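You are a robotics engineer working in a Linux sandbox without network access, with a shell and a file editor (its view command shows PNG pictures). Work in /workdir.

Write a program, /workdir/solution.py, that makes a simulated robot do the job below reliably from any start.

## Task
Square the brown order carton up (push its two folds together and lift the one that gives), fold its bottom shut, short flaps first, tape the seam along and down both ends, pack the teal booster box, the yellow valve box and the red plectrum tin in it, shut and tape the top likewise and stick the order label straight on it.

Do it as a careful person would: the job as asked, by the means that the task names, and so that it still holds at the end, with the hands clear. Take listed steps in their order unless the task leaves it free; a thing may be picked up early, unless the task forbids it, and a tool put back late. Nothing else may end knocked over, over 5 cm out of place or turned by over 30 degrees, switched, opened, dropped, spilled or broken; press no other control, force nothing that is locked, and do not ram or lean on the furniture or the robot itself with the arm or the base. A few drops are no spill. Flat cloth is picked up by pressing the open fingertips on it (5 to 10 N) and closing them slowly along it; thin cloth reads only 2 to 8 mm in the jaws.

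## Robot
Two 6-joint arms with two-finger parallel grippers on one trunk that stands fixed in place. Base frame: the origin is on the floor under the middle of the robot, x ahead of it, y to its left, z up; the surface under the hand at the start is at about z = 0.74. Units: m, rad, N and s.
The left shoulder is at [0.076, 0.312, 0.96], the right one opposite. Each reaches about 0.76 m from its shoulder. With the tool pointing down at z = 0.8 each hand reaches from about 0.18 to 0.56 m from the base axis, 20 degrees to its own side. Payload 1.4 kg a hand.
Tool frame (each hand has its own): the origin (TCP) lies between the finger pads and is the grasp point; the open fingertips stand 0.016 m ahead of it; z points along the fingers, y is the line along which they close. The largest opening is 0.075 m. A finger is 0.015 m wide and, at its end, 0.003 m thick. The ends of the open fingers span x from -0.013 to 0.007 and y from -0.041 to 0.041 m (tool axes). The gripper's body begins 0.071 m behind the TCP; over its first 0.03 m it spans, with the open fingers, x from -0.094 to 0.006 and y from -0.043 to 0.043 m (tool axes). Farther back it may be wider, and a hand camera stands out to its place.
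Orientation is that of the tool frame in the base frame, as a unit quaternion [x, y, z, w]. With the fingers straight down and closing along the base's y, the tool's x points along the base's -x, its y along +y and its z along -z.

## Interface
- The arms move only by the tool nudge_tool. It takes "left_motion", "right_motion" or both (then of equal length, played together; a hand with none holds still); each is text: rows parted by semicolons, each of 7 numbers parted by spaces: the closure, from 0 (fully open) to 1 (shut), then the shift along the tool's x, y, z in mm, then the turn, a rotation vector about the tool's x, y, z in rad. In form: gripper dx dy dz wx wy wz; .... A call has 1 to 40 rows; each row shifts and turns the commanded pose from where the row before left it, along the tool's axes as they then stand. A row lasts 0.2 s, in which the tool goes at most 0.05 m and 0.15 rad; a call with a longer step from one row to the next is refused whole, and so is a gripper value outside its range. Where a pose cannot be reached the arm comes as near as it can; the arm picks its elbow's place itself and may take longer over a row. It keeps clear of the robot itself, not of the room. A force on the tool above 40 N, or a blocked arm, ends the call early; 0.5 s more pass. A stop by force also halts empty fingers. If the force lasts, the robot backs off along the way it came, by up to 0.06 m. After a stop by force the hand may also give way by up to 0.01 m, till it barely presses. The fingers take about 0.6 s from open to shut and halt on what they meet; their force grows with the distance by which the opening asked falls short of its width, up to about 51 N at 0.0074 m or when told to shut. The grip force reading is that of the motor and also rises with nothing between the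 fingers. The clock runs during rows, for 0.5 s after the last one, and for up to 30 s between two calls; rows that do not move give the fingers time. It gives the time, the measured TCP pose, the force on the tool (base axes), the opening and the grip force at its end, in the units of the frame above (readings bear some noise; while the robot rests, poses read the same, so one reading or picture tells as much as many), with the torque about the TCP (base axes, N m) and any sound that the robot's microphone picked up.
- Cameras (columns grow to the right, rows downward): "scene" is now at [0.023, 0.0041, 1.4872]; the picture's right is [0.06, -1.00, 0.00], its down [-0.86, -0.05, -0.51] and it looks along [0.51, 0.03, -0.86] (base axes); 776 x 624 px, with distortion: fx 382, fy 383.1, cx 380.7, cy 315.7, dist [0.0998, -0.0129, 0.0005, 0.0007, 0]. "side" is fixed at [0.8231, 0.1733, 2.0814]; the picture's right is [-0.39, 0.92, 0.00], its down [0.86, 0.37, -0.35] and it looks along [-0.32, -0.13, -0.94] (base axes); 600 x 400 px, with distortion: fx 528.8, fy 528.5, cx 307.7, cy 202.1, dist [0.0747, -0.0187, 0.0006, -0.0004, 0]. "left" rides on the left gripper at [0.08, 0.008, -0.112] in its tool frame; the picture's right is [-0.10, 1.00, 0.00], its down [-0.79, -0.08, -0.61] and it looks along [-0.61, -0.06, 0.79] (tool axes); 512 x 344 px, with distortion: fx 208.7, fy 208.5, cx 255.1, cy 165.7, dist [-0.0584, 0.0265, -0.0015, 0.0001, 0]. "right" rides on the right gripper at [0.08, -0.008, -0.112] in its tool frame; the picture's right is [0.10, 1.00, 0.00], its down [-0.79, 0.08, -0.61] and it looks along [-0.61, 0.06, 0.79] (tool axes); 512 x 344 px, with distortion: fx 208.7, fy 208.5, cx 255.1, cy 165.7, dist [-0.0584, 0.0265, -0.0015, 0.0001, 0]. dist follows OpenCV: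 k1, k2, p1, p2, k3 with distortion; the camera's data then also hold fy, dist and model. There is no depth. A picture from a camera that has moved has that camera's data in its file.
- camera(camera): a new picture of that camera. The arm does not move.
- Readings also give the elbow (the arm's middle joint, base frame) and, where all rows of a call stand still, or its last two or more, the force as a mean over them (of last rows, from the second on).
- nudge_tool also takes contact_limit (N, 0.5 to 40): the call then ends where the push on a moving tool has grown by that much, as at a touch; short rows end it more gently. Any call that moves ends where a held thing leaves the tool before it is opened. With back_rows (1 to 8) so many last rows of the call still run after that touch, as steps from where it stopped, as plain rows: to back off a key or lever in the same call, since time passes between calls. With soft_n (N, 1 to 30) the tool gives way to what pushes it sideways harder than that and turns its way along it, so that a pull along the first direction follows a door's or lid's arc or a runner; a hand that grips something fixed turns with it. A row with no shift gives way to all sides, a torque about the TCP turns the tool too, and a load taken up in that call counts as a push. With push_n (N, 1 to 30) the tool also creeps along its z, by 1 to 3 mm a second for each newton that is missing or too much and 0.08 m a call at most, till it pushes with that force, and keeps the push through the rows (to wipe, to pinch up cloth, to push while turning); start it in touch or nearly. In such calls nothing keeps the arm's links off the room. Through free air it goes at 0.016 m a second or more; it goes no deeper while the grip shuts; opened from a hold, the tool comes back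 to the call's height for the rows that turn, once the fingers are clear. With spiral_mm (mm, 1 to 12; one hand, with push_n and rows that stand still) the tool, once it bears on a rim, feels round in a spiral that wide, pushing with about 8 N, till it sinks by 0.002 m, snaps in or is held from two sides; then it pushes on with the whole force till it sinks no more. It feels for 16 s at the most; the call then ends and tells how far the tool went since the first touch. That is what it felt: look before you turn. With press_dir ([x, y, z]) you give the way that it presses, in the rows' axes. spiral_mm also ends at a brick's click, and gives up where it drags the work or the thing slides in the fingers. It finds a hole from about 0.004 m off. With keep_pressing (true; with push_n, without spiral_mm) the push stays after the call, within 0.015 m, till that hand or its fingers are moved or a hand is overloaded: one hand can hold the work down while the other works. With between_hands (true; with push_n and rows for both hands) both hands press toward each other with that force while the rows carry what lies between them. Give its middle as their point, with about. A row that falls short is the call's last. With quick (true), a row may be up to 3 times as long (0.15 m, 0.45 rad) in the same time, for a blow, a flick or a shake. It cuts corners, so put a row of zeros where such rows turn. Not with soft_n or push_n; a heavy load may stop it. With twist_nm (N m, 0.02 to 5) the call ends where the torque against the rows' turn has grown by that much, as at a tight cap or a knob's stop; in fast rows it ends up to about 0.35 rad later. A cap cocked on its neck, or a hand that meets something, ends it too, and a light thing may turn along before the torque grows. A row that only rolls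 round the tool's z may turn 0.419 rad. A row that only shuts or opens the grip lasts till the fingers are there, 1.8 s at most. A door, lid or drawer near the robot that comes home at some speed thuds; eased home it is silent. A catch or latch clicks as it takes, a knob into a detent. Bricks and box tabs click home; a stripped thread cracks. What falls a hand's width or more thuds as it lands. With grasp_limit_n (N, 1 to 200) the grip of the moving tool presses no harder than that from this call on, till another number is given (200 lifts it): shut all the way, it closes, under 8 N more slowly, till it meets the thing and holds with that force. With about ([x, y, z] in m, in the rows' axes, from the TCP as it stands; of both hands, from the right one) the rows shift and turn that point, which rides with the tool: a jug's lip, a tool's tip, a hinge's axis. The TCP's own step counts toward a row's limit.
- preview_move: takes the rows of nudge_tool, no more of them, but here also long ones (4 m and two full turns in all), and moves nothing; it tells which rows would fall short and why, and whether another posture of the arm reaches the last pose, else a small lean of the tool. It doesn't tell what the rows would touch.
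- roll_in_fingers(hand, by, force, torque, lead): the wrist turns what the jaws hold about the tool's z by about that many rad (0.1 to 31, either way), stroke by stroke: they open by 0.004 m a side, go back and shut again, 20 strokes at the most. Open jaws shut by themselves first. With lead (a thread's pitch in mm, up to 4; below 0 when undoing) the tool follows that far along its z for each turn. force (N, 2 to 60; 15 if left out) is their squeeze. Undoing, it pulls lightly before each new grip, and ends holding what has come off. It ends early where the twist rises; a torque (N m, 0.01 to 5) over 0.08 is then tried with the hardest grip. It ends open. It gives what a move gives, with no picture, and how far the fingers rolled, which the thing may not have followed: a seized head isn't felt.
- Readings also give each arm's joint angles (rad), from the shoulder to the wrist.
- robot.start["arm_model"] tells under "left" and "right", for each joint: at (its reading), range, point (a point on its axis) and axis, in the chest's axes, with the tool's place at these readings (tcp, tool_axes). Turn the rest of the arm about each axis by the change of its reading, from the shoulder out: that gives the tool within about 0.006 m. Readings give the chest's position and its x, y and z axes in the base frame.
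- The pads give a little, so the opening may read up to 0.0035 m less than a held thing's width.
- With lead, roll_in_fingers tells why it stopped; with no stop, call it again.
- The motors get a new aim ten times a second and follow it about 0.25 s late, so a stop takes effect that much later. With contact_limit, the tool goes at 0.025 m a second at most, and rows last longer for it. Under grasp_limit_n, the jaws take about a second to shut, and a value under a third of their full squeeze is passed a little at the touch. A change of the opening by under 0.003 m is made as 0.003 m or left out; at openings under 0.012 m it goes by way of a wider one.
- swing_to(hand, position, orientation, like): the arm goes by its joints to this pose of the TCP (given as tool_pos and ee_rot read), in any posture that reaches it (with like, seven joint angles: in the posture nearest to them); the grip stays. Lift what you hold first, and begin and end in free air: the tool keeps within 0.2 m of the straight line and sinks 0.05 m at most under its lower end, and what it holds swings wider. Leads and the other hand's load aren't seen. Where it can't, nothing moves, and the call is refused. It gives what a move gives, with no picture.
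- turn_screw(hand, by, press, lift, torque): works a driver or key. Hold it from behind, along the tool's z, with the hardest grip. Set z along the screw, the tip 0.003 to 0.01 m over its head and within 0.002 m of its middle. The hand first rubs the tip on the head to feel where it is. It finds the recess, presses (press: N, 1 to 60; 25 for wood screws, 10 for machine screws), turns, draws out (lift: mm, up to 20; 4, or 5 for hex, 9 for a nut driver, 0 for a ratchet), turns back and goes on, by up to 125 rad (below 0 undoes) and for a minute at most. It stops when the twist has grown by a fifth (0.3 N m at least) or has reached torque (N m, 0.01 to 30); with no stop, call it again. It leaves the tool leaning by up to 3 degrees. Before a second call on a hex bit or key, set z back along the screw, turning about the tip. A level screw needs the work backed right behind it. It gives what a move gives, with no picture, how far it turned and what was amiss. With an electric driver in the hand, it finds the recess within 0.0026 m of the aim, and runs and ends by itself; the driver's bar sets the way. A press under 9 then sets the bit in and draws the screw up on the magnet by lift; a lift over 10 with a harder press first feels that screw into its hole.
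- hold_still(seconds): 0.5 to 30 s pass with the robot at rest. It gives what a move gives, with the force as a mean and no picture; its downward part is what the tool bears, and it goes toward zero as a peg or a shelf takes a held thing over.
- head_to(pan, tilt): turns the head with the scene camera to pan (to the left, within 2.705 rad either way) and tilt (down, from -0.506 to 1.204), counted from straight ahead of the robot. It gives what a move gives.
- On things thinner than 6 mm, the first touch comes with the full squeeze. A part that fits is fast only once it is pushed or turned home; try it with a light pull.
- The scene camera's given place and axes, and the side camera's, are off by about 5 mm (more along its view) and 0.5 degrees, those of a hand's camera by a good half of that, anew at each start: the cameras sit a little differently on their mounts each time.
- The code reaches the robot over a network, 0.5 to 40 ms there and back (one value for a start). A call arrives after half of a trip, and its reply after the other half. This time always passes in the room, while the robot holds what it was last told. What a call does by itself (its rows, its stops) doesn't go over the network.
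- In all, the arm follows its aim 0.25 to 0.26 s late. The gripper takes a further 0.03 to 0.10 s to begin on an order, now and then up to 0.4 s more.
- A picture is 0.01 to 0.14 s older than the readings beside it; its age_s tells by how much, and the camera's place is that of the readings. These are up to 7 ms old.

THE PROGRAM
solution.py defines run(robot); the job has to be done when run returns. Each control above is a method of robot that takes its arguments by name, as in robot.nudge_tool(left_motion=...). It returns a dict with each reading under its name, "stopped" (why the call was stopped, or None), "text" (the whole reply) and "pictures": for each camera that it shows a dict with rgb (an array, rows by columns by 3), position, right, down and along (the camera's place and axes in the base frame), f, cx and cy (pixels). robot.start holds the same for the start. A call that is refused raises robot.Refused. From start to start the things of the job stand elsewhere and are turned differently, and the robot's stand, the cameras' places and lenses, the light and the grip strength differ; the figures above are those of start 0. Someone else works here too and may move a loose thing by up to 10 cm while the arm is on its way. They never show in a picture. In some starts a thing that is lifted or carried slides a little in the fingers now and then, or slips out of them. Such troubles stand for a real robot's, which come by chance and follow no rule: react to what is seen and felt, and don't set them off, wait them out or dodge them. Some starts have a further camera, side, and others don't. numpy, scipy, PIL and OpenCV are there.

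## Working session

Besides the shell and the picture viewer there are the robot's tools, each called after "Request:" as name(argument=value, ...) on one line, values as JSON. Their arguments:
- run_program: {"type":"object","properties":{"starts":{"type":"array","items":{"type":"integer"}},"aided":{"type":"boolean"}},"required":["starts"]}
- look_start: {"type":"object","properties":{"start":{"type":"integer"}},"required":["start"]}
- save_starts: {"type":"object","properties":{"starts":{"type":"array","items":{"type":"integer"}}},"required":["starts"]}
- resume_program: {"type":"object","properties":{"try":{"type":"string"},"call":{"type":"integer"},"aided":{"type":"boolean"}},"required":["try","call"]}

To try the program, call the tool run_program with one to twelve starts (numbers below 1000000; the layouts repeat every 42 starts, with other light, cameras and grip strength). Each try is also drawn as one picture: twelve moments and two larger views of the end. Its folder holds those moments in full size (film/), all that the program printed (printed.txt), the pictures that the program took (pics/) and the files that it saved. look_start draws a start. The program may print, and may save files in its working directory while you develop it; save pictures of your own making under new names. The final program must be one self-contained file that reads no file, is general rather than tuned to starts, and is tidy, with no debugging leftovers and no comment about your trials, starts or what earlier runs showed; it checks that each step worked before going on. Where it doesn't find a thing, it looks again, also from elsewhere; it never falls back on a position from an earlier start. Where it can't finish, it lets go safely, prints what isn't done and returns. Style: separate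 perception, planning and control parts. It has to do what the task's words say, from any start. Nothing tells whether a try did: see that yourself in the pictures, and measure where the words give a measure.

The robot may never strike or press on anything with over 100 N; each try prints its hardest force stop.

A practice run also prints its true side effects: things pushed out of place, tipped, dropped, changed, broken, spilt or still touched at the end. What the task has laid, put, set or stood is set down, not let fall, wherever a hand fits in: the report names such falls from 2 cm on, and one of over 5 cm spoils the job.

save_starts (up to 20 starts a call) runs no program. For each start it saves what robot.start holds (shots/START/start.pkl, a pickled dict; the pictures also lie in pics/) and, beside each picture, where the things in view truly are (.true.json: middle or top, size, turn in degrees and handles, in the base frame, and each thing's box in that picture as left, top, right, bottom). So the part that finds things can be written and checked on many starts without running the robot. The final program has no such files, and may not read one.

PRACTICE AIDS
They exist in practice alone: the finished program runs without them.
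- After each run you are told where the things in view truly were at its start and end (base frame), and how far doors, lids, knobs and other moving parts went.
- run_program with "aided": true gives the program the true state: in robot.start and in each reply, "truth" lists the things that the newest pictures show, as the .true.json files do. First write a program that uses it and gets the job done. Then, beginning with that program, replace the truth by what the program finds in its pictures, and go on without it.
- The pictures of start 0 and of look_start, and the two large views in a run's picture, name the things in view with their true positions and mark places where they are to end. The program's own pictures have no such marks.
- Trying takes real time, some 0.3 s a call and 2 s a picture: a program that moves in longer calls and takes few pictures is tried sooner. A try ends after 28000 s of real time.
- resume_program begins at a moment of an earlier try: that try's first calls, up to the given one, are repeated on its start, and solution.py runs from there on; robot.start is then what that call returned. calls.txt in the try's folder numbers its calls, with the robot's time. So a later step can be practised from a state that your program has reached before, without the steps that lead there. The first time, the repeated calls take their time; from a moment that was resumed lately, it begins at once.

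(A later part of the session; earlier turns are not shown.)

```bash
cd /workdir && cat dev/plan.py; cat dev/hooks.py; cat dev/vt.py; cat dev/ed.py; cat tmp/t22.py
```

```text
# ======================================================================================
# Planning: where the work is done
# ======================================================================================
GUN_OUTLINE = np.array([[x, y, 0] for x in np.arange(-0.06, 0.09, 0.02) for y in (-0.012, 0.012)]
                       + [ROLL + ROLL_RADIUS * heading(deg) for deg in range(0, 360, 20)]
                       + [[x, -0.046, 0] for x in np.arange(0.12, 0.25, 0.02)] + [[0.23, 0.0, 0], [0.2, 0.01, 0]])
FEEDER_OUTLINE = np.array([[x, y, 0] for x in np.linspace(-0.057, 0.085, 8) for y in np.linspace(-0.06, 0.06, 7)])
SWEEP = np.hypot(END, FLANK)


class Room:
    """The free part of the table: how far ahead it begins, points round what stands on it, and where it ends on either side."""
    FURNITURE = TABLE + 0.17                                         # what stands beside the table may be this high

    def __init__(self, edge, clutter, left, right):
        self.edge, self.clutter, self.left, self.right = edge, clutter, left, right

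    def plus(self, points):
        return Room(self.edge, np.vstack([self.clutter, points[:, :2]]), self.left, self.right)

    def gap_to_hand(self, balls):
        """From the furniture to a hand whose balls have their middles at these places."""
        left = outside((self.edge + 0.14, self.left, -self.FURNITURE) - balls * (1, 1, -1))
        right = outside((0, -self.right, -self.FURNITURE) - balls * (1, -1, -1))
        return (np.minimum(left, right) - HAND_BALLS[:, 3]).min(axis=-1)

    def gap(self, frame, low=(0, 0), high=(0, 0)):
        """From a rectangle in this frame to the nearest thing; below zero where they overlap."""
        local = (self.clutter - frame[:2, 3]) @ frame[:2, :2]
        return outside(np.maximum(np.subtract(low, local), local - high)).min()

    def gap_to(self, points):
        return np.linalg.norm(self.clutter[:, None] - points[:, :2], axis=2).min()


def lack(*margins, wanted=0.025):
    """The cost of margins that are smaller than wanted."""
    return sum(np.maximum(0.0, 1 - margin / wanted) ** 2 for margin in margins)


def plan_work_spot(room):
    """Where the standing carton can be turned round, and taped by the right hand from its far end to its near one.
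    At the end of that way the gun's handle has to pass the left arm, and the right arm the head's post."""
    def cost(C):
        (x, y), lane = C[:2, 3], Lane(C, BOTTOM_UP)
        first, turning, last = (lane.gun(*stage).T for stage in ((-0.15, 0.04, 3), (lane.WALL, 0, 52), (lane.WALL, -lane.tail, 54)))
        shoulder_to_elbow = chain('left', nearest_posture('left', lane.beside_the_tape(0).T))[1][1:3]
        handle_gap = gap_to_line(at(turning @ inv(TAPING), GUN_BUTT), *shoulder_to_elbow) - ARM_RADIUS
        return (lack(room.gap(C) - SWEEP, room.gap(C, (END, -0.03), (END + 0.06, 0.03)), x - END + 0.02 - room.edge)
                + 2 * lack(leeway('right', first), wanted=0.25) + 2 * lack(handle_gap, wanted=0.055)
                + 2 * lack(POST_ANGLE - solve('right', last)[0][0], wanted=0.09)
                + ((x - 0.42) / 0.08) ** 2 + ((y + 0.02) / 0.15) ** 2 + ((yaw_of(C) + 30) / 20) ** 2)

    return min((flat_pose(x, y, deg) for x in np.arange(0.405, 0.486, 0.005) for y in np.arange(-0.12, 0.071, 0.01)
                for deg in range(-36, -21, 2)), key=cost)


def plan_blank_spot(room, blank):
    """Where the flat carton has room for a hand at either fold, and both are within easy reach."""
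    def cost(C):
        x, y = C[:2, 3]
        on_the_way = room.gap(blend(blank, C, 0.5), (-LENGTH / 2, -0.125), (LENGTH / 2 + WIDTH, 0.125))
        return (lack(room.gap(C, (-0.125, -0.125), (0.27, 0.125)), room.gap(C, (0.26, -0.05), (0.31, 0.05)),
                     x - 0.07 - room.edge, wanted=0.02) + lack(on_the_way, wanted=0.01)
                + ((x - 0.43) / 0.06) ** 2 + ((y - 0.06) / 0.2) ** 2 + ((yaw_of(C) + 90) / 15) ** 2)

    options = [flat_pose(x, y, deg) for x in np.arange(0.37, 0.491, 0.01) for y in np.arange(-0.12, 0.141, 0.01)
               for deg in range(-110, -69, 5)]
    best = min(options, key=cost)
    return blank if cost(blank) < cost(best) + 0.5 else best


def gun_grip(along, tilt, way):
    """The tool's pose in the gun's frame, holding its handle."""
    return pose([along, 0, 0], axes([sin(tilt), 0, -cos(tilt)], y=way * Y))


TAPING = gun_grip(0.035, 15, -1)
CARRYING = [gun_grip(0.03, tilt, way) for way in (1, -1) for tilt in (10, 0, -10, 20, 30)]


def grip_cost(room, grip, G):
    margin = min(leeway('right', shifted(G @ grip, up * Z)) for up in (0, 0.08))
    return 2 * lack(margin, wanted=0.2) + 4 * lack(room.gap_to_hand(balls_of(G @ grip)))


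def plan_carrying(room, *places):
    """The grip in which the gun can be taken and laid at all these places."""
    return min(CARRYING, key=lambda grip: sum(grip_cost(room, grip, G) for G in places))


def plan_parking(room, home, spot):
    """Where the gun lies crosswise, so that the right hand can take it either way round, clear of the carton."""
    def cost(G):
        outline = at(G, GUN_OUTLINE)
        from_carton = np.linalg.norm(outline[:, :2] - spot[:2, 3], axis=1).min() - SWEEP - 0.03
        return (lack(room.gap_to(outline), from_carton, at(G, ROLL)[0] - ROLL_RADIUS - room.edge) + grip_cost(room, TAPING, G)
                + min(grip_cost(room, grip, G) for grip in CARRYING[:3]) + (np.linalg.norm(at(G, ROLL) - at(home, ROLL)) / 0.15) ** 2)

    return min((pose(at(home, ROLL) + (dx, dy, 0) - turn(Z, deg) @ ROLL, turn(Z, deg)) for deg in range(35, 86, 5)
                for dx in np.arange(-0.16, 0.061, 0.02) for dy in np.arange(-0.04, 0.081, 0.01)), key=cost)


def plan_shift(room, C, spot):
    """How far the tube is to be slid to the right, so that it can lean over to the left and is then near the work spot."""
    for shift in np.arange(0, 0.1, 0.01):
        moved = C @ pose(shift * X)
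        if room.gap(moved, (-0.165, -0.125), (-0.11, 0.125)) > 0 and moved[1, 3] < spot[1, 3] + 0.09:
            break
    return shift


def plan_crosswise(room, spot, leeway_at):
    """Where the carton can stand with a short flap towards either hand, and leaves the arms leeway for what they do there."""
    def cost(C):
        front = at(C, corners((-END, -FLANK, 0), (END, FLANK, 0)))[:, 0].min()
        return (lack(room.gap(C, (-END, -FLANK), (END, FLANK)), front + 0.015 - room.edge, wanted=0.03) + 2 * lack(leeway_at(C), wanted=0.2)
                + (np.linalg.norm(C[:2, 3] - spot[:2, 3] + (0.02, 0)) / 0.08) ** 2 + ((yaw_of(C) + 92) / 25) ** 2)

    return min((flat_pose(x, y, deg) for x in np.arange(0.37, 0.471, 0.01) for y in np.arange(-0.1, 0.081, 0.01)
                for deg in range(-105, -85, 3)), key=cost)


def leeway_to_stand_up(C):
    return min(leeway('right', shifted(standing_up(C, shifted(C, 0.01 * X), 1, 0), up * Z)) for up in (0, 0.055))


def leeway_at_short_flaps(C):
    return min(reach(h, on_flap(C, BOTTOM_UP, out, 0, 0.055)[0], pointing(-direction(C, out), 50)) for h, out in ENDS.items())

import pickle, time, traceback
np.set_printoptions(precision=3, suppress=True, linewidth=200)
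import builtins
_F=open('detail.txt','w')
def print(*a):
    builtins.print(*a,file=_F,flush=True)
    if any(k in ' '.join(map(str,a[:3])) for k in('RETRY','FAILED','END','Traceback')): builtins.print(TAG[0][:2],*a)
LOG=[]; TAG=['']; JOB=[None]
def _logged(f):
    def g(s,*a,**k):
        if f.__name__=='_play':
            for h,p in a[0].items():
                m=min(p,key=lambda g:leeway(h,g.T)); q,v=solve(h,m.T)[0],leeway(h,m.T)
                if v<0: print('  ! reach',h,round(v,3),q,'t',s.state['t'])
        try: return f(s,*a,**k)
        finally:
            extra=s.state['stopped'] or s.state['text'].split('t: ')[0]
            if extra: print('  !',s.state['t'],extra[:200])
            LOG.append(dict(t=s.state['t'],step=TAG[0],goal={h:(g.T,g.wrench) for h,g in s.goal.items()},aim=dict(s.aim),state={k:v for k,v in s.state.items() if k not in('pictures','truth')}))
    return g
Arms._play=_logged(Arms._play); Arms.wait=_logged(Arms.wait)
_sw=Arms._swing_by_robot
def _sw2(s,h,T): print('  ! swing_to',h,s.state['t'],apart(s.pose(h),T)); _sw(s,h,T)
Arms._swing_by_robot=_sw2
def truth(rep):
    T={t['name'].replace('brown order carton','C'):t for t in rep.get('truth',[])}
    KNOWN.update({k:v['now'] for k,v in T.items() if 'now' in v})
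    return T
KNOWN={}; NOTES=[]; SEEN=[{}]; WHAT=[('',())]
def note(*a): NOTES.extend(round(float(v),3) if np.ndim(v)==0 else v for v in a)
def _shot(s,cam):
    r=s.robot.camera(camera=cam); SEEN[0]=truth(r)
    LOG.append(dict(t=s.arms.state['t'],tag=TAG[0],what=WHAT[0][0],args=WHAT[0][1],cam=cam,mount=s.mounts[cam],misread={h:(m.angles,m.shift) for h,m in MISREADING.items()},truth=SEEN[0],known=dict(KNOWN),shot=dict(r['pictures'][cam],rgb=cv2.imencode('.png',np.asarray(r['pictures'][cam]['rgb'],np.uint8))[1]),state={k:v for k,v in s.arms.state.items() if k not in('pictures','text','truth')}))
    return r['pictures'][cam]
Eyes._shot=_shot
def mm(v): return (np.array(v)*1000).round().astype(int)
def _report(name,a,r):
    T=SEEN[0]; c=T.get('C'); g=T.get('red tape gun'); out=[]
    if name=='tube':
        out=[mm(r[0][:2,3]),round(yaw_of(r[0])),'a',round(r[1])]
        if c: out+=['err',mm(r[0][:2,3]-c['centre'][:2]),round(yaw_of(r[0])-c['yaw'],1),KNOWN.get('C left wall')]
    elif name=='carton':
        out=[mm(r[0][:2,3]),round(yaw_of(r[0])),*[int(v) for d in r[1].values() for v in d.values()]]
        if c: p=at(inv(r[0]),c['centre']); out+=['err',mm([p[0],abs(p[1])-.0768]),round(wrap(yaw_of(r[0])-c['yaw'],180),1),c['tilt'],flapstr(T)]
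    elif name in('gun','gun_at_hand'):
        out=[mm(r[:3,3]),round(yaw_of(r))]
        if g: out+=['err',mm(r[:3,3]-g['handles'][0][:3]),round(wrap(yaw_of(r)-g['yaw']))]
    elif name=='held_gun':
        out=[mm(at(r,ROLLER)-at(a[0],ROLLER))]
        if g: out+=['err',mm(at(r,ROLLER)-at(true_gun(g,r),ROLLER))]
    elif name in('item','item_at_hand','label','label_at_hand'):
        t=T.get(a[0] if name[0]=='i' else 'order label'); out=[mm(r[:3,3]),round(yaw_of(r))]
        if t: out+=['err',mm(r[:3,3]-t['centre']),round(wrap(yaw_of(r)-t['yaw']-90*(name[0]=='l'),180))]
    elif name=='overturning_carton': out=[mm(r[0][:2,3]),round(yaw_of(r[0])),r[1],JOB[0].eyes.last.support]
    elif name=='label_on': out=[mm(r[:2,3]),round(yaw_of(r),1)]
    elif name=='room': out=[r.edge,r.left,r.right]
    elif name=='misreading': out=[a[0]]
    elif name=='carton_has_moved' and not r and not(NOTES[0]>.012): return
    else: out=[r]
    if name in('tube','carton'): out+=['sup',round(JOB[0].eyes.last.support,2)]
    line=' '.join(map(str,out+NOTES))
    if line[:14]!=SEEN[-1].get(name): print('   >',name,JOB[0].arms.state['t'],line)
    SEEN[-1][name]=line[:14]
SEEN.append({})
def _watched(name):
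    f=getattr(Eyes,name)
    def g(s,*a):
        WHAT[0]=(name,tuple(x for x in a if isinstance(x,(str,int,float,np.ndarray)))); NOTES.clear()
        try: r=f(s,*a)
        except Failed as e: print('   >',name,'FAILED',e,NOTES); raise
        try: _report(name,a,r)
        except Exception as e: print('   report error',name,repr(e))
        return r
    setattr(Eyes,name,g)
for _n in [n for n in vars(Eyes) if n[0]!='_' and n not in('look','TILT','sight')]: _watched(_n)
def say(*a): print('  ',*[round(float(v),4) if isinstance(v,float) else v for v in a])
def flapstr(T): return ' '.join('%s%s=%.0f'%(k.split()[1][0],k.split()[2][0],v['now']) for k,v in sorted(T.items()) if k.startswith('C ') and 'now' in v and abs(v['now'])>2.5 and k not in('C back wall','C right wall'))
def peek(tag,cam='scene'):
    A=JOB[0].arms; T={}
    if any(p in TAG[0] for p in PEEK): T=truth(A.robot.camera(camera=cam))
    c=T.get('C',{})
    print('  ',tag,A.state['t'],*([c.get('centre'),c.get('yaw'),c.get('tilt'),flapstr(T)] if T else []),'miss',*[(A.miss(h)*1000).round().astype(int) for h in HANDS],'F',*[A.force(h).round().astype(int) for h in HANDS]); return T
def true_gun(g,G):
    h=np.array(g['handles'][0][:3]); d=np.array(g['centre'])-h
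    z=G[:3,2]-unit(d)*(G[:3,2]@unit(d)); R=axes(z,x=d)@turn(Z,-np.degrees(np.arctan2(.017,.094)))
    return pose(h,R)
class Previewing:
    def __init__(s,r): s.r=r
    def __getattr__(s,k): return getattr(s.r,k)
    def preview_move(s,**k):
        r=s.r.preview_move(**k); t=r['text']
        if 'short' in t: print('  PV',JOB[0].arms.state['t'],re.sub(r'row (\d+)(, \d+)*',r'row \1',t)[:130].replace('\n',' | '))
        return r
def gpeek(tag,lane):
    A=JOB[0].arms; F=np.array([lane.travel,lane.across,Z]); G=A.pose('right')@inv(lane.grip); T={}
    if any(p in TAG[0] for p in PEEK): T=truth(A.robot.camera(camera='scene'))
    g=T.get('red tape gun'); c=T.get('C',{}); lam=lambda G:round(np.degrees(np.arctan2(-G[:3,0]@lane.travel,-G[2,0]))); more=[]
    if g:
        Gt=true_gun(g,G); more=['true',(F@(at(Gt,ROLLER)-lane.top)*1000).round().astype(int),lam(Gt)]
    if c: more+=[(F@(np.array(c['centre'])-lane.top)*1000).round().astype(int)[:2],c['yaw']]
    print('  ',tag,A.state['t'],(F@(at(G,ROLLER)-lane.top-lane.ahead*lane.travel-lane.higher*Z)*1000).round().astype(int),lam(G),'F',(F@A.force('right',at(inv(lane.grip),ROLLER))).round(1),'L',(F@A.force('left')).round().astype(int),*more,*re.findall('heard: (.*)',A.state['text']))
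def fpeek(tag,plan):
    A=JOB[0].arms; T={}; I=inv(shifted(plan.C,plan.level*Z))
    if any(p in TAG[0] for p in PEEK):
        T=truth(A.robot.camera(camera='scene'))
    c=T.get('C',{})
    print('  ',tag,A.state['t'],*([(at(I,c['centre'])*1000).round(),c.get('yaw'),c.get('tilt'),flapstr(T)] if T else []),*[x for h in HANDS for x in (h[0].upper(),(at(I,A.tip(h))*1000).round().astype(int),(I[:3,:3]@A.miss(h)*1000).round().astype(int),(I[:3,:3]@A.force(h)).round().astype(int))])
def flpeek(tag,plan):
    A=JOB[0].arms; T={}; I=inv(plan.C)
    if any(p in TAG[0] for p in PEEK): T=truth(A.robot.camera(camera='scene'))
    c=T.get('C'); o=[]
    if c:
        p=at(I,c['centre'])-at(I,A.tip('right')); o=['ang',round(np.degrees(np.arctan2(-p[0],p[2]))%360),'r',round(1000*np.hypot(p[0],p[2])),c['yaw'],c['tilt']]
    print('  ',mm(tag[:2]),A.state['t'],*o,*[x for h in HANDS for x in (h[0].upper(),mm(I[:3,:3]@A.miss(h)),(I[:3,:3]@A.force(h)).round().astype(int))])
def ipeek(cam='left'):
    J=JOB[0]; T=truth(J.arms.robot.camera(camera=cam))
    for k,t in T.items():
        if k.endswith(('box','tin','order label')):
            p=at(inv(J.carton),t['centre'])
            if abs(p[1])<.12: print('     ',k,(p*1000).round(),round(wrap(t['yaw']-yaw_of(J.carton),180)),t['tilt'],t['foot_top_z'])
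def freeze(o):
    if isinstance(o,Goal): return ('#Goal',o.T,o.wrench)
    if isinstance(o,dict): return {k:freeze(v) for k,v in o.items()}
    if isinstance(o,Misreading): return ('#Mis',o.__dict__)
    if isinstance(o,Room): return ('#Room',o.edge,o.clutter.astype(np.float16),o.left,o.right)
    return o
def thaw(o):
    if isinstance(o,dict): return {k:thaw(v) for k,v in o.items()}
    if isinstance(o,tuple) and len(o) and isinstance(o[0],str) and o[0]=='#Goal': return Goal(o[1],o[2][:3],ZERO,o[2][3:])
    if isinstance(o,tuple) and len(o) and isinstance(o[0],str) and o[0]=='#Room': return Room(o[1],o[2].astype(float),o[3],o[4] if len(o)>4 else None)
    if isinstance(o,tuple) and len(o) and isinstance(o[0],str) and o[0]=='#Mis': m=Misreading('left'); m.__dict__.update(o[1]); return m
    return o
SKIP=('robot','state','arms','eyes','last')
def snapshot(job): return pickle.dumps([freeze({k:v for k,v in o.__dict__.items() if k not in SKIP}) for o in (job,job.arms,job.eyes)]+[freeze(MISREADING)])
def run(robot):
    job=Job(Previewing(robot)); JOB[0]=job; first=0
    if RESUME:
        _,first,snap=min(RESUME,key=lambda r:abs(r[0]-robot.start['t']))
        for o,d in zip((job,job.arms,job.eyes),pickle.loads(snap)): o.__dict__.update(thaw(d))
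        MISREADING.update(job.arms.__dict__.get('misreading') or thaw(pickle.loads(snap)[3]))
        if job.landing is None: job.landing=job.crosswise
    if RESUME and job.room.right is None: job.room.right=round((job.gun_home[1,3]-.207+.007)/.05)*.05-.007
    if REPLAN:
        job.spot=plan_work_spot(job.room.plus(at(job.gun_home,GUN_OUTLINE))); job.parking=plan_parking(job.room,job.gun_home,job.spot); print('spot',job.spot[:2,3],yaw_of(job.spot),'parking',job.parking[:2,3],yaw_of(job.parking))
    t0=time.time()
    try:
        for i,(name,step) in list(enumerate(job.steps()))[first:LAST+1]:
            if 'experiment' in globals() and i==LAST: TAG[0]='exp'; experiment(job); return
            TAG[0]='%d:%s'%(i,name); print(TAG[0],job.arms.state['t'],'real %.0f'%(time.time()-t0))
            LOG.append(dict(t=job.arms.state['t'],index=i,snap=snapshot(job)))
            job.attempt(step)
        LOG.append(dict(t=job.arms.state['t'],index=i+1,snap=snapshot(job)))
        print('END',job.arms.state['t'],'real %.0f'%(time.time()-t0))
    except Failed as e: print('FAILED',TAG[0],e)
    except Exception: print(traceback.format_exc()[-900:])
    finally: pickle.dump(LOG,open('log.pkl','wb'))
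import sys,json,glob,pickle,time
exec(''.join(open('/workdir/dev/'+f+'.py').read() for f in ('core','things','vision')))
np.set_printoptions(precision=3,suppress=True,linewidth=200)
def alltruth(s):
    T={}
    for f in glob.glob('/workdir/shots/%d/pics/*.true.json'%s): T.update({t['name'].replace('brown order carton','C'):t for t in list(json.load(open(f)).values())[-1]})
    return T
def shot(s,cam='scene'): return pickle.load(open('/workdir/shots/%d/start.pkl'%s,'rb'))['pictures'][cam]
def looks(pattern):
    for f in sorted(glob.glob('/workdir/runs/%s/log.pkl'%pattern)):
        for l in pickle.load(open(f,'rb')):
            if 'shot' in l:
                if np.ndim(l['shot']['rgb'])<3: l['shot']['rgb']=cv2.imdecode(l['shot']['rgb'],1)
                l['run']=f.split('/')[-2]; yield l
def sheet(ims,cols,out='/workdir/tmp/a.png'):
    H=max(i.shape[0] for i in ims);W=max(i.shape[1] for i in ims); o=np.zeros((-(-len(ims)//cols)*H,cols*W,3),np.uint8)
    for k,i in enumerate(ims): o[k//cols*H:k//cols*H+i.shape[0],k%cols*W:k%cols*W+i.shape[1]]=i if i.ndim==3 else i[...,None]
    cv2.imwrite(out,o[...,::-1])
def draw(P,shapes,box=None,scale=2.0,text='',size=(200,200)):
    px=[P.project(along_lines(s,*P.spots(s))) for s in shapes]
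    if box is None:
        c=(px[0].min(0)+px[0].max(0))/2; c=np.clip(c,np.array(size)/2,np.array(P.rgb.shape[1::-1])-np.array(size)/2); box=(int(c[0]-size[0]/2),int(c[1]-size[1]/2),int(c[0]-size[0]/2)+size[0],int(c[1]-size[1]/2)+size[1])
    im=cv2.resize(P.rgb[box[1]:box[3],box[0]:box[2]].astype(np.uint8),None,fx=scale,fy=scale,interpolation=cv2.INTER_CUBIC)
    for p,col in zip(px,((0,255,0),(255,0,255),(0,200,255))):
        for u,v in (p-box[:2]+.5)*scale-.5: cv2.circle(im,(int(round(u)),int(round(v))),1,col,-1) if scale>2.5 else im.__setitem__((slice(max(0,int(round(v))),max(0,int(round(v))+2)),slice(max(0,int(round(u))),max(0,int(round(u))+2))),col)
    cv2.putText(im,text,(4,14),0,.45,(255,255,0),1); return im
from PIL import Image
def runpic(p):
    f=glob.glob('/workdir/runs/'+p)[0]; d=json.load(open(f.replace('.png','.json'))); d['rgb']=np.array(Image.open(f).convert('RGB')); return d
def toolof(sh,hand):
    C=Picture(sh).camera; s=1 if hand=='left' else -1
    M=pose([.08,.008*s,-.112],np.column_stack([[-.10*s,1,0],[-.79,-.08*s,-.61],[-.61,-.06*s,.79]])); M[:3,:3]=Rotation.from_matrix(M[:3,:3]).as_matrix()
    return C@inv(M)
NOTES=[]
def note(*a): NOTES.append(a)
import os
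def pics(run,cam='scene'):
    d='/workdir/runs/'+run
    ts=[float(c.split()[1]) for c in open(d+'/calls.txt') if c[0].isdigit() and c.split()[3]=='camera']
    fs=sorted([f for f in glob.glob(d+'/pics/*.png') if not os.path.basename(f).startswith('000_')],key=lambda f:int(os.path.basename(f).split('_')[0]))
    return [(t,f) for t,f in zip(ts,fs) if cam in f]
def load(f):
    j=json.load(open(f[:-3]+'json')); j['rgb']=cv2.imread(f)[...,::-1].copy(); return j
def picture_at(run,t):
    P=pics(run); return Picture(load([f for tt,f in P if tt>=t][0]),find_mount(Picture(load(P[0][1]))))
def sub(f,a,b,n=1):
    f='/workdir/dev/'+f+'.py'; s=open(f).read(); assert s.count(a)>=1,(f,a); open(f,'w').write(s.replace(a,b) if n==0 else s.replace(a,b,n))
def between(f,a,b,new):
    f='/workdir/dev/'+f+'.py'; s=open(f).read(); i=s.index(a); j=s.index(b,i) if b else len(s); open(f,'w').write(s[:i]+new+s[j:])
def add(f,new): open('/workdir/dev/'+f+'.py','a').write(new)
exec(open('/workdir/dev/vt.py').read())
def handpic(l):
    st=l['state']; h=l['cam']; R=pose(st[h+'_tool_pos'],Rotation.from_quat(st[h+'_ee_rot']).as_matrix())
    m=Misreading(h); m.angles,m.shift=l['misread'][h]; tool=m.true(R)
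    return Picture(l['shot'],l['mount'],hand_cover(tool,st[h+'_width']),tool@inv(R))
if __name__=='__main__':
  res=collections.defaultdict(list)
  for l in itertools.chain(looks('085*'),looks('083*')):
    if l['what']!='item_at_hand': continue
    name=l['args'][0]; t=l['truth'].get(name)
    if not t: continue
    P=handpic(l); col=name.split()[0]; shape=block(ITEMS[name]); Tt=flat_pose(*t['centre'][:2],t['yaw'],t['centre'][2])
    T0=P.search([(P.colour(col),shape.surface(.014))],TRAY_LEVEL+ITEMS[name][2]/2,*around(l['args'][1],.12,45)); lk=P.colour(col,'white')
    res[col,'head'].append(np.r_[at(inv(Tt),l['args'][1][:3,3])*1000,wrap(yaw_of(l['args'][1])-t['yaw'],180)])
    for tag,d in(('wide',FROM_THE_HAND),('z2',(.006,.006,.002,1.5,1.5,4)),('z1',(.006,.006,.001,1,1,4))):
        A=P.adjust(shape,T0,d,lk)
        for k,T in(('lk',A),('none',P.adjust(shape,T0,d)),('both',P.adjust(shape,A,d,None,(3,2,1,.7)))):
            res[col,tag+k].append(np.r_[at(inv(Tt),T[:3,3])*1000,wrap(yaw_of(T)-t['yaw'],180)])
  for k,v in sorted(res.items()): v=np.abs(v); print(k,len(v),'med',np.median(v,0).round(1),'max',np.sort(v,0)[-2].round(1),v.max(0).round(1))
```

```bash
cd /workdir && grep -n "^14:" -A45 runs/086_start14/detail.txt | cut -c1-190; echo; grep -n "^5:" -A50 runs/086_start24/detail.txt | cut -c1-220; head -20 runs/086_start24/detail.txt | cut -c1-200
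```

```text
251:14:sticking the label on 1062.0 real 2234
252-   > carton 1062.0 [430 -28] -31 93 93 90 90 err [2 0] 0.5 90  sup 0.8
253-   plan [ 0.42 -0.04] 10.0 1 0 0.0893
254-   > carton 1088.8 [421 -34] -14 93 93 90 90 err [ 4 -1] 0.3 90  sup 0.73
255-   plan [ 0.42 -0.04] 10.0 1 0 0.0852
256-   > carton 1109.5 [422 -41] -3 93 93 90 90 err [ 3 -1] 0.9 90 ft=90 sup 0.71
257-   plan [ 0.42 -0.04] 10.0 1 0 0.0887
258-   > carton_has_moved 1118.5 False 0.078 37.108 -6.304 0.274 16.456 0.692
259-   > label_at_hand 1136.4 [ 727 -143  817] -4 err [0 1 2] 0 0.763 0.769
260-   > label_at_hand FAILED the thing is not there [0.344]
261-   RETRY 1138.8 the thing is not there
262-   plan [ 0.42 -0.04] 10.0 1 0 0.0871
263-   > carton_has_moved 1156.7 False 0.077 36.332 -5.348 0.29 17.085 0.699
264-   plan [ 0.42 -0.04] 10.0 1 0 0.0884
265-   > carton_has_moved 1176.3 False 0.079 37.056 -4.36 0.308 15.961 0.683
266-   plan [ 0.42 -0.04] 10.0 1 0 0.0859
267-   > carton_has_moved 1196.9 False 0.078 37.22 -4.301 0.309 16.706 0.7
268-   > label_at_hand 1214.7 [ 728 -144  817] -4 err [1 0 2] 0 0.781 0.785
269-   > label_at_hand FAILED the thing is not there [0.327]
270-   RETRY 1217.1 the thing is not there
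271-   plan [ 0.42 -0.04] 10.0 1 0 0.0844
272-   > carton_has_moved 1235.2 False 0.18 36.084 -1.479 0.269 17.151 0.7
273-   plan [ 0.42 -0.04] 10.0 1 0 0.0874
274-   > carton_has_moved 1254.5 False 0.073 34.658 -4.948 0.302 16.884 0.7
275-   plan [ 0.42 -0.04] 10.0 1 0 0.0878
276-   > carton_has_moved 1274.5 False 0.079 37.611 -5.152 0.29 17.046 0.698
277-   > label_at_hand 1291.9 [ 727 -144  817] -4 err [0 0 2] 0 0.787 0.786
278-   > label_at_hand FAILED the thing is not there [0.351]
279-   RETRY 1294.3 the thing is not there
280-   plan [ 0.42 -0.04] 10.0 1 0 0.0894
281-   > carton_has_moved 1312.3 False 0.08 37.372 -5.005 0.287 17.341 0.708
282-   > carton 1323.8 [422 -42] -3 93 93 90 90 err [4 0] -0.3 90  sup 0.72
283-   plan [ 0.42 -0.04] 10.0 1 0 0.0903
284-   > carton_has_moved 1332.3 False 0.078 36.889 -4.092 0.311 17.566 0.707
285-   plan [ 0.42 -0.04] 10.0 1 0 0.0859
286-   > carton_has_moved 1351.3 False 0.084 39.459 -5.111 0.277 17.327 0.703
287-   > label_at_hand 1368.9 [ 728 -144  817] -4 err [1 0 2] 0 0.755 0.757
288-   > label_at_hand FAILED the thing is not there [0.346]
289-   RETRY 1371.2 the thing is not there
290-   > carton 1380.5 [422 -41] -3 93 93 90 90 err [4 0] -0.1 90 ft=90 sup 0.73
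291-   plan [ 0.42 -0.04] 10.0 1 0 0.0875
292-   > carton_has_moved 1388.9 False 0.082 36.997 -3.554 0.317 17.135 0.704
293-   plan [ 0.42 -0.04] 10.0 1 0 0.0868
294-   > carton_has_moved 1408.2 False 0.078 36.595 -4.876 0.296 16.972 0.697
295-   plan [ 0.42 -0.04] 10.0 1 0 0.0874
296-   > carton_has_moved 1427.5 False 0.079 35.879 -4.386 0.304 16.754 0.697

73:5:taping the bottom 409.0 real 791
74-   > gun 409.0 [ 402 -414  769] -1 err [0 3 0] -1 1.0
75-   > gun_at_hand 419.0 [ 408 -417  766] 1 err [ 6  0 -3] 1 1.0 1.0
76-   width 0.0218
77-   > gun 434.2 [ 454 -500  769] 43 err [-3  2  0] -1 1.0
78-   > carton 434.2 [419 -29] -32 102 96 54 54 err [-3  1] 0.1 90 fb=53 sup 0.74
79-   > gun 434.2 [ 454 -499  769] 43 err [-3  3  0] -1 1.0
80-   > gun_at_hand 446.2 [ 463 -500  767] 45 err [ 6  2 -2] 1 1.0 1.0
81-   width 0.0218
82-  ! 459.5 stopped in row 29 (right hand): the arm was blocked; the commanded pose is now the measured one
83-   RETRY 459.5 stopped in row 29 (right hand): the arm was blocked; the commanded pose is now the measured one
84-  ! 461.6 stopped in row 5 (right hand): the arm was blocked; the commanded pose is now the measured one
85-   lost aim right (np.float64(0.015785823198811305), np.float64(4.96539495540544))
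86-   > gun 486.3 [ 493 -513  769] 40 err [-3  3  0] -1 1.0
87-   > gun 486.3 [ 493 -514  769] 40 err [-3  2  0] -1 1.0
88-   > gun 486.3 [ 493 -513  769] 40 err [-3  3  0] -1 1.0
89-   > gun_at_hand 494.1 [ 507 -516  764] 42 err [11  0 -5] 1 1.0 1.0
90-   width 0.0218
91-   > gun 508.1 [ 450 -499  769] 44 err [-3  2  0] -1 1.0
92-   > carton 508.1 [422 -26] -31 108 96 54 54 err [-3  0] 0.3 90 fb=53 lw=87 sup 0.75
93-   > gun_at_hand 519.3 [ 458 -500  767] 45 err [ 5  1 -2] 0 1.0 1.0
94-   width 0.0218
95-  ! 533.0 stopped in row 29 (right hand): the arm was blocked; the commanded pose is now the measured one
96-   RETRY 533.0 stopped in row 29 (right hand): the arm was blocked; the commanded pose is now the measured one
97-  ! 535.1 stopped in row 5 (right hand): the arm was blocked; the commanded pose is now the measured one
98-   lost aim right (np.float64(0.014034942992260203), np.float64(4.193421051350293))
99-   > gun 559.6 [ 476 -512  769] 41 err [-3  3  0] -1 1.0
100-   > gun_at_hand 567.2 [ 488 -514  764] 43 err [ 9  1 -5] 1 1.0 1.0
101-   width 0.0218
102-   > gun 581.1 [ 454 -502  769] 44 err [-2  2  0] -1 1.0
103-   > carton 581.1 [421 -26] -31 90 96 54 54 err [-3  0] 0.4 90 fb=53 lw=87 sup 0.76
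104-   > gun 581.1 [ 453 -502  769] 43 err [-3  2  0] -2 1.0
105-   > gun_at_hand 591.6 [ 461 -503  767] 45 err [ 5  1 -2] 0 1.0 1.0
106-   width 0.0218
107-  ! 604.9 stopped in row 29 (right hand): the arm was blocked; the commanded pose is now the measured one
108-   RETRY 604.9 stopped in row 29 (right hand): the arm was blocked; the commanded pose is now the measured one
109-  ! 606.9 stopped in row 5 (right hand): the arm was blocked; the commanded pose is now the measured one
110-   lost aim right (np.float64(0.013407190221333862), np.float64(3.8980177182688056))
111-   > gun 631.5 [ 467 -509  769] 42 err [-3  3  0] -1 1.0
112-   > gun 631.5 [ 468 -509  769] 42 err [-2  3  0] -1 1.0
113-   > carton 631.5 [421 -27] -31 90 96 54 54 err [-3  0] 0.2 90 fb=53 lw=87 sup 0.77
114-   > gun_at_hand 643.9 [ 476 -510  767] 43 err [ 6  2 -2] 0 1.0 1.0
115-   width 0.0218
116-  ! 657.4 stopped in row 30 (right hand): the arm was blocked; the commanded pose is now the measured one
117-   RETRY 657.4 stopped in row 30 (right hand): the arm was blocked; the commanded pose is now the measured one
118-  ! 659.5 stopped in row 5 (right hand): the arm was blocked; the commanded pose is now the measured one
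119-   lost aim right (np.float64(0.013224399778932564), np.float64(3.975228652118322))
120-   > gun 684.0 [ 469 -509  769] 43 err [-2  3  0] -1 1.0
121-   > carton 684.0 [422 -26] -31 105 96 54 54 err [-3  0] 0.3 90 fb=53 lw=87 sup 0.76
122-   > gun 684.0 [ 468 -509  769] 42 err [-3  3  0] -2 1.0
123-   > gun_at_hand 697.8 [ 477 -510  767] 44 err [ 6  2 -2] 0 1.0 1.0
0:finding the things 0.0 real 0
   > calibrate_head 3.9 None
   > gun 3.9 [ 402 -415  769] -1 err [0 2 0] -1 1.0
   > item 3.9 [494 194 755] 59 err [0 0 0] 1 0.852
   > item 3.9 [353 280 765] 58 err [ 0 -1  0] 0 0.75
   > item 3.9 [426 239 764] 58 err [2 2 0] 0 0.668
   > room 3.9 0.2640000000000001 0.3451756792344457 -0.6066167862699428 0.668
   > label 3.9 [ 671 -228  815] -1 err [0 0 0] 0 0.881
   > tube 3.9 [443 -27] -96 a 2 err [0 1] 0.3 None sup 0.78
   > misreading 49.2 left 0.712 [ 0.  -0.3  0.1  2.2  0.5 -3. ] [ 0.  2. -1.] [4. 2. 1.]
   > tube 49.2 [443 -28] -96 a 2 err [0 0] 0.3 2.0 sup 0.78
   > tube 97.2 [443 -27] -96 a 2 err [0 1] 0.4 2.0 sup 0.79
   > misreading 97.2 right 0.699 [ 0.5  0.1  0.1 10.4 -2.3 -1.3] [-1. -2. -2.] [-1.  4.  1.]
   spot [ 0.42 -0.03] -30.0 [ 0.4  -0.03] -93.0 [ 0.4  -0.03] -93.0
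1:squaring the carton up 97.2 real 271
   > tube 97.2 [443 -28] -96 a 2 err [0 0] 0.4 2.0 sup 0.79
   too high -0.0028
   too high -0.0016
   too high 0.0009
   2 139.2 miss [ 2 -4  1] [-2  6 -1] F [-1 -7 -3] [1 7 1]
```

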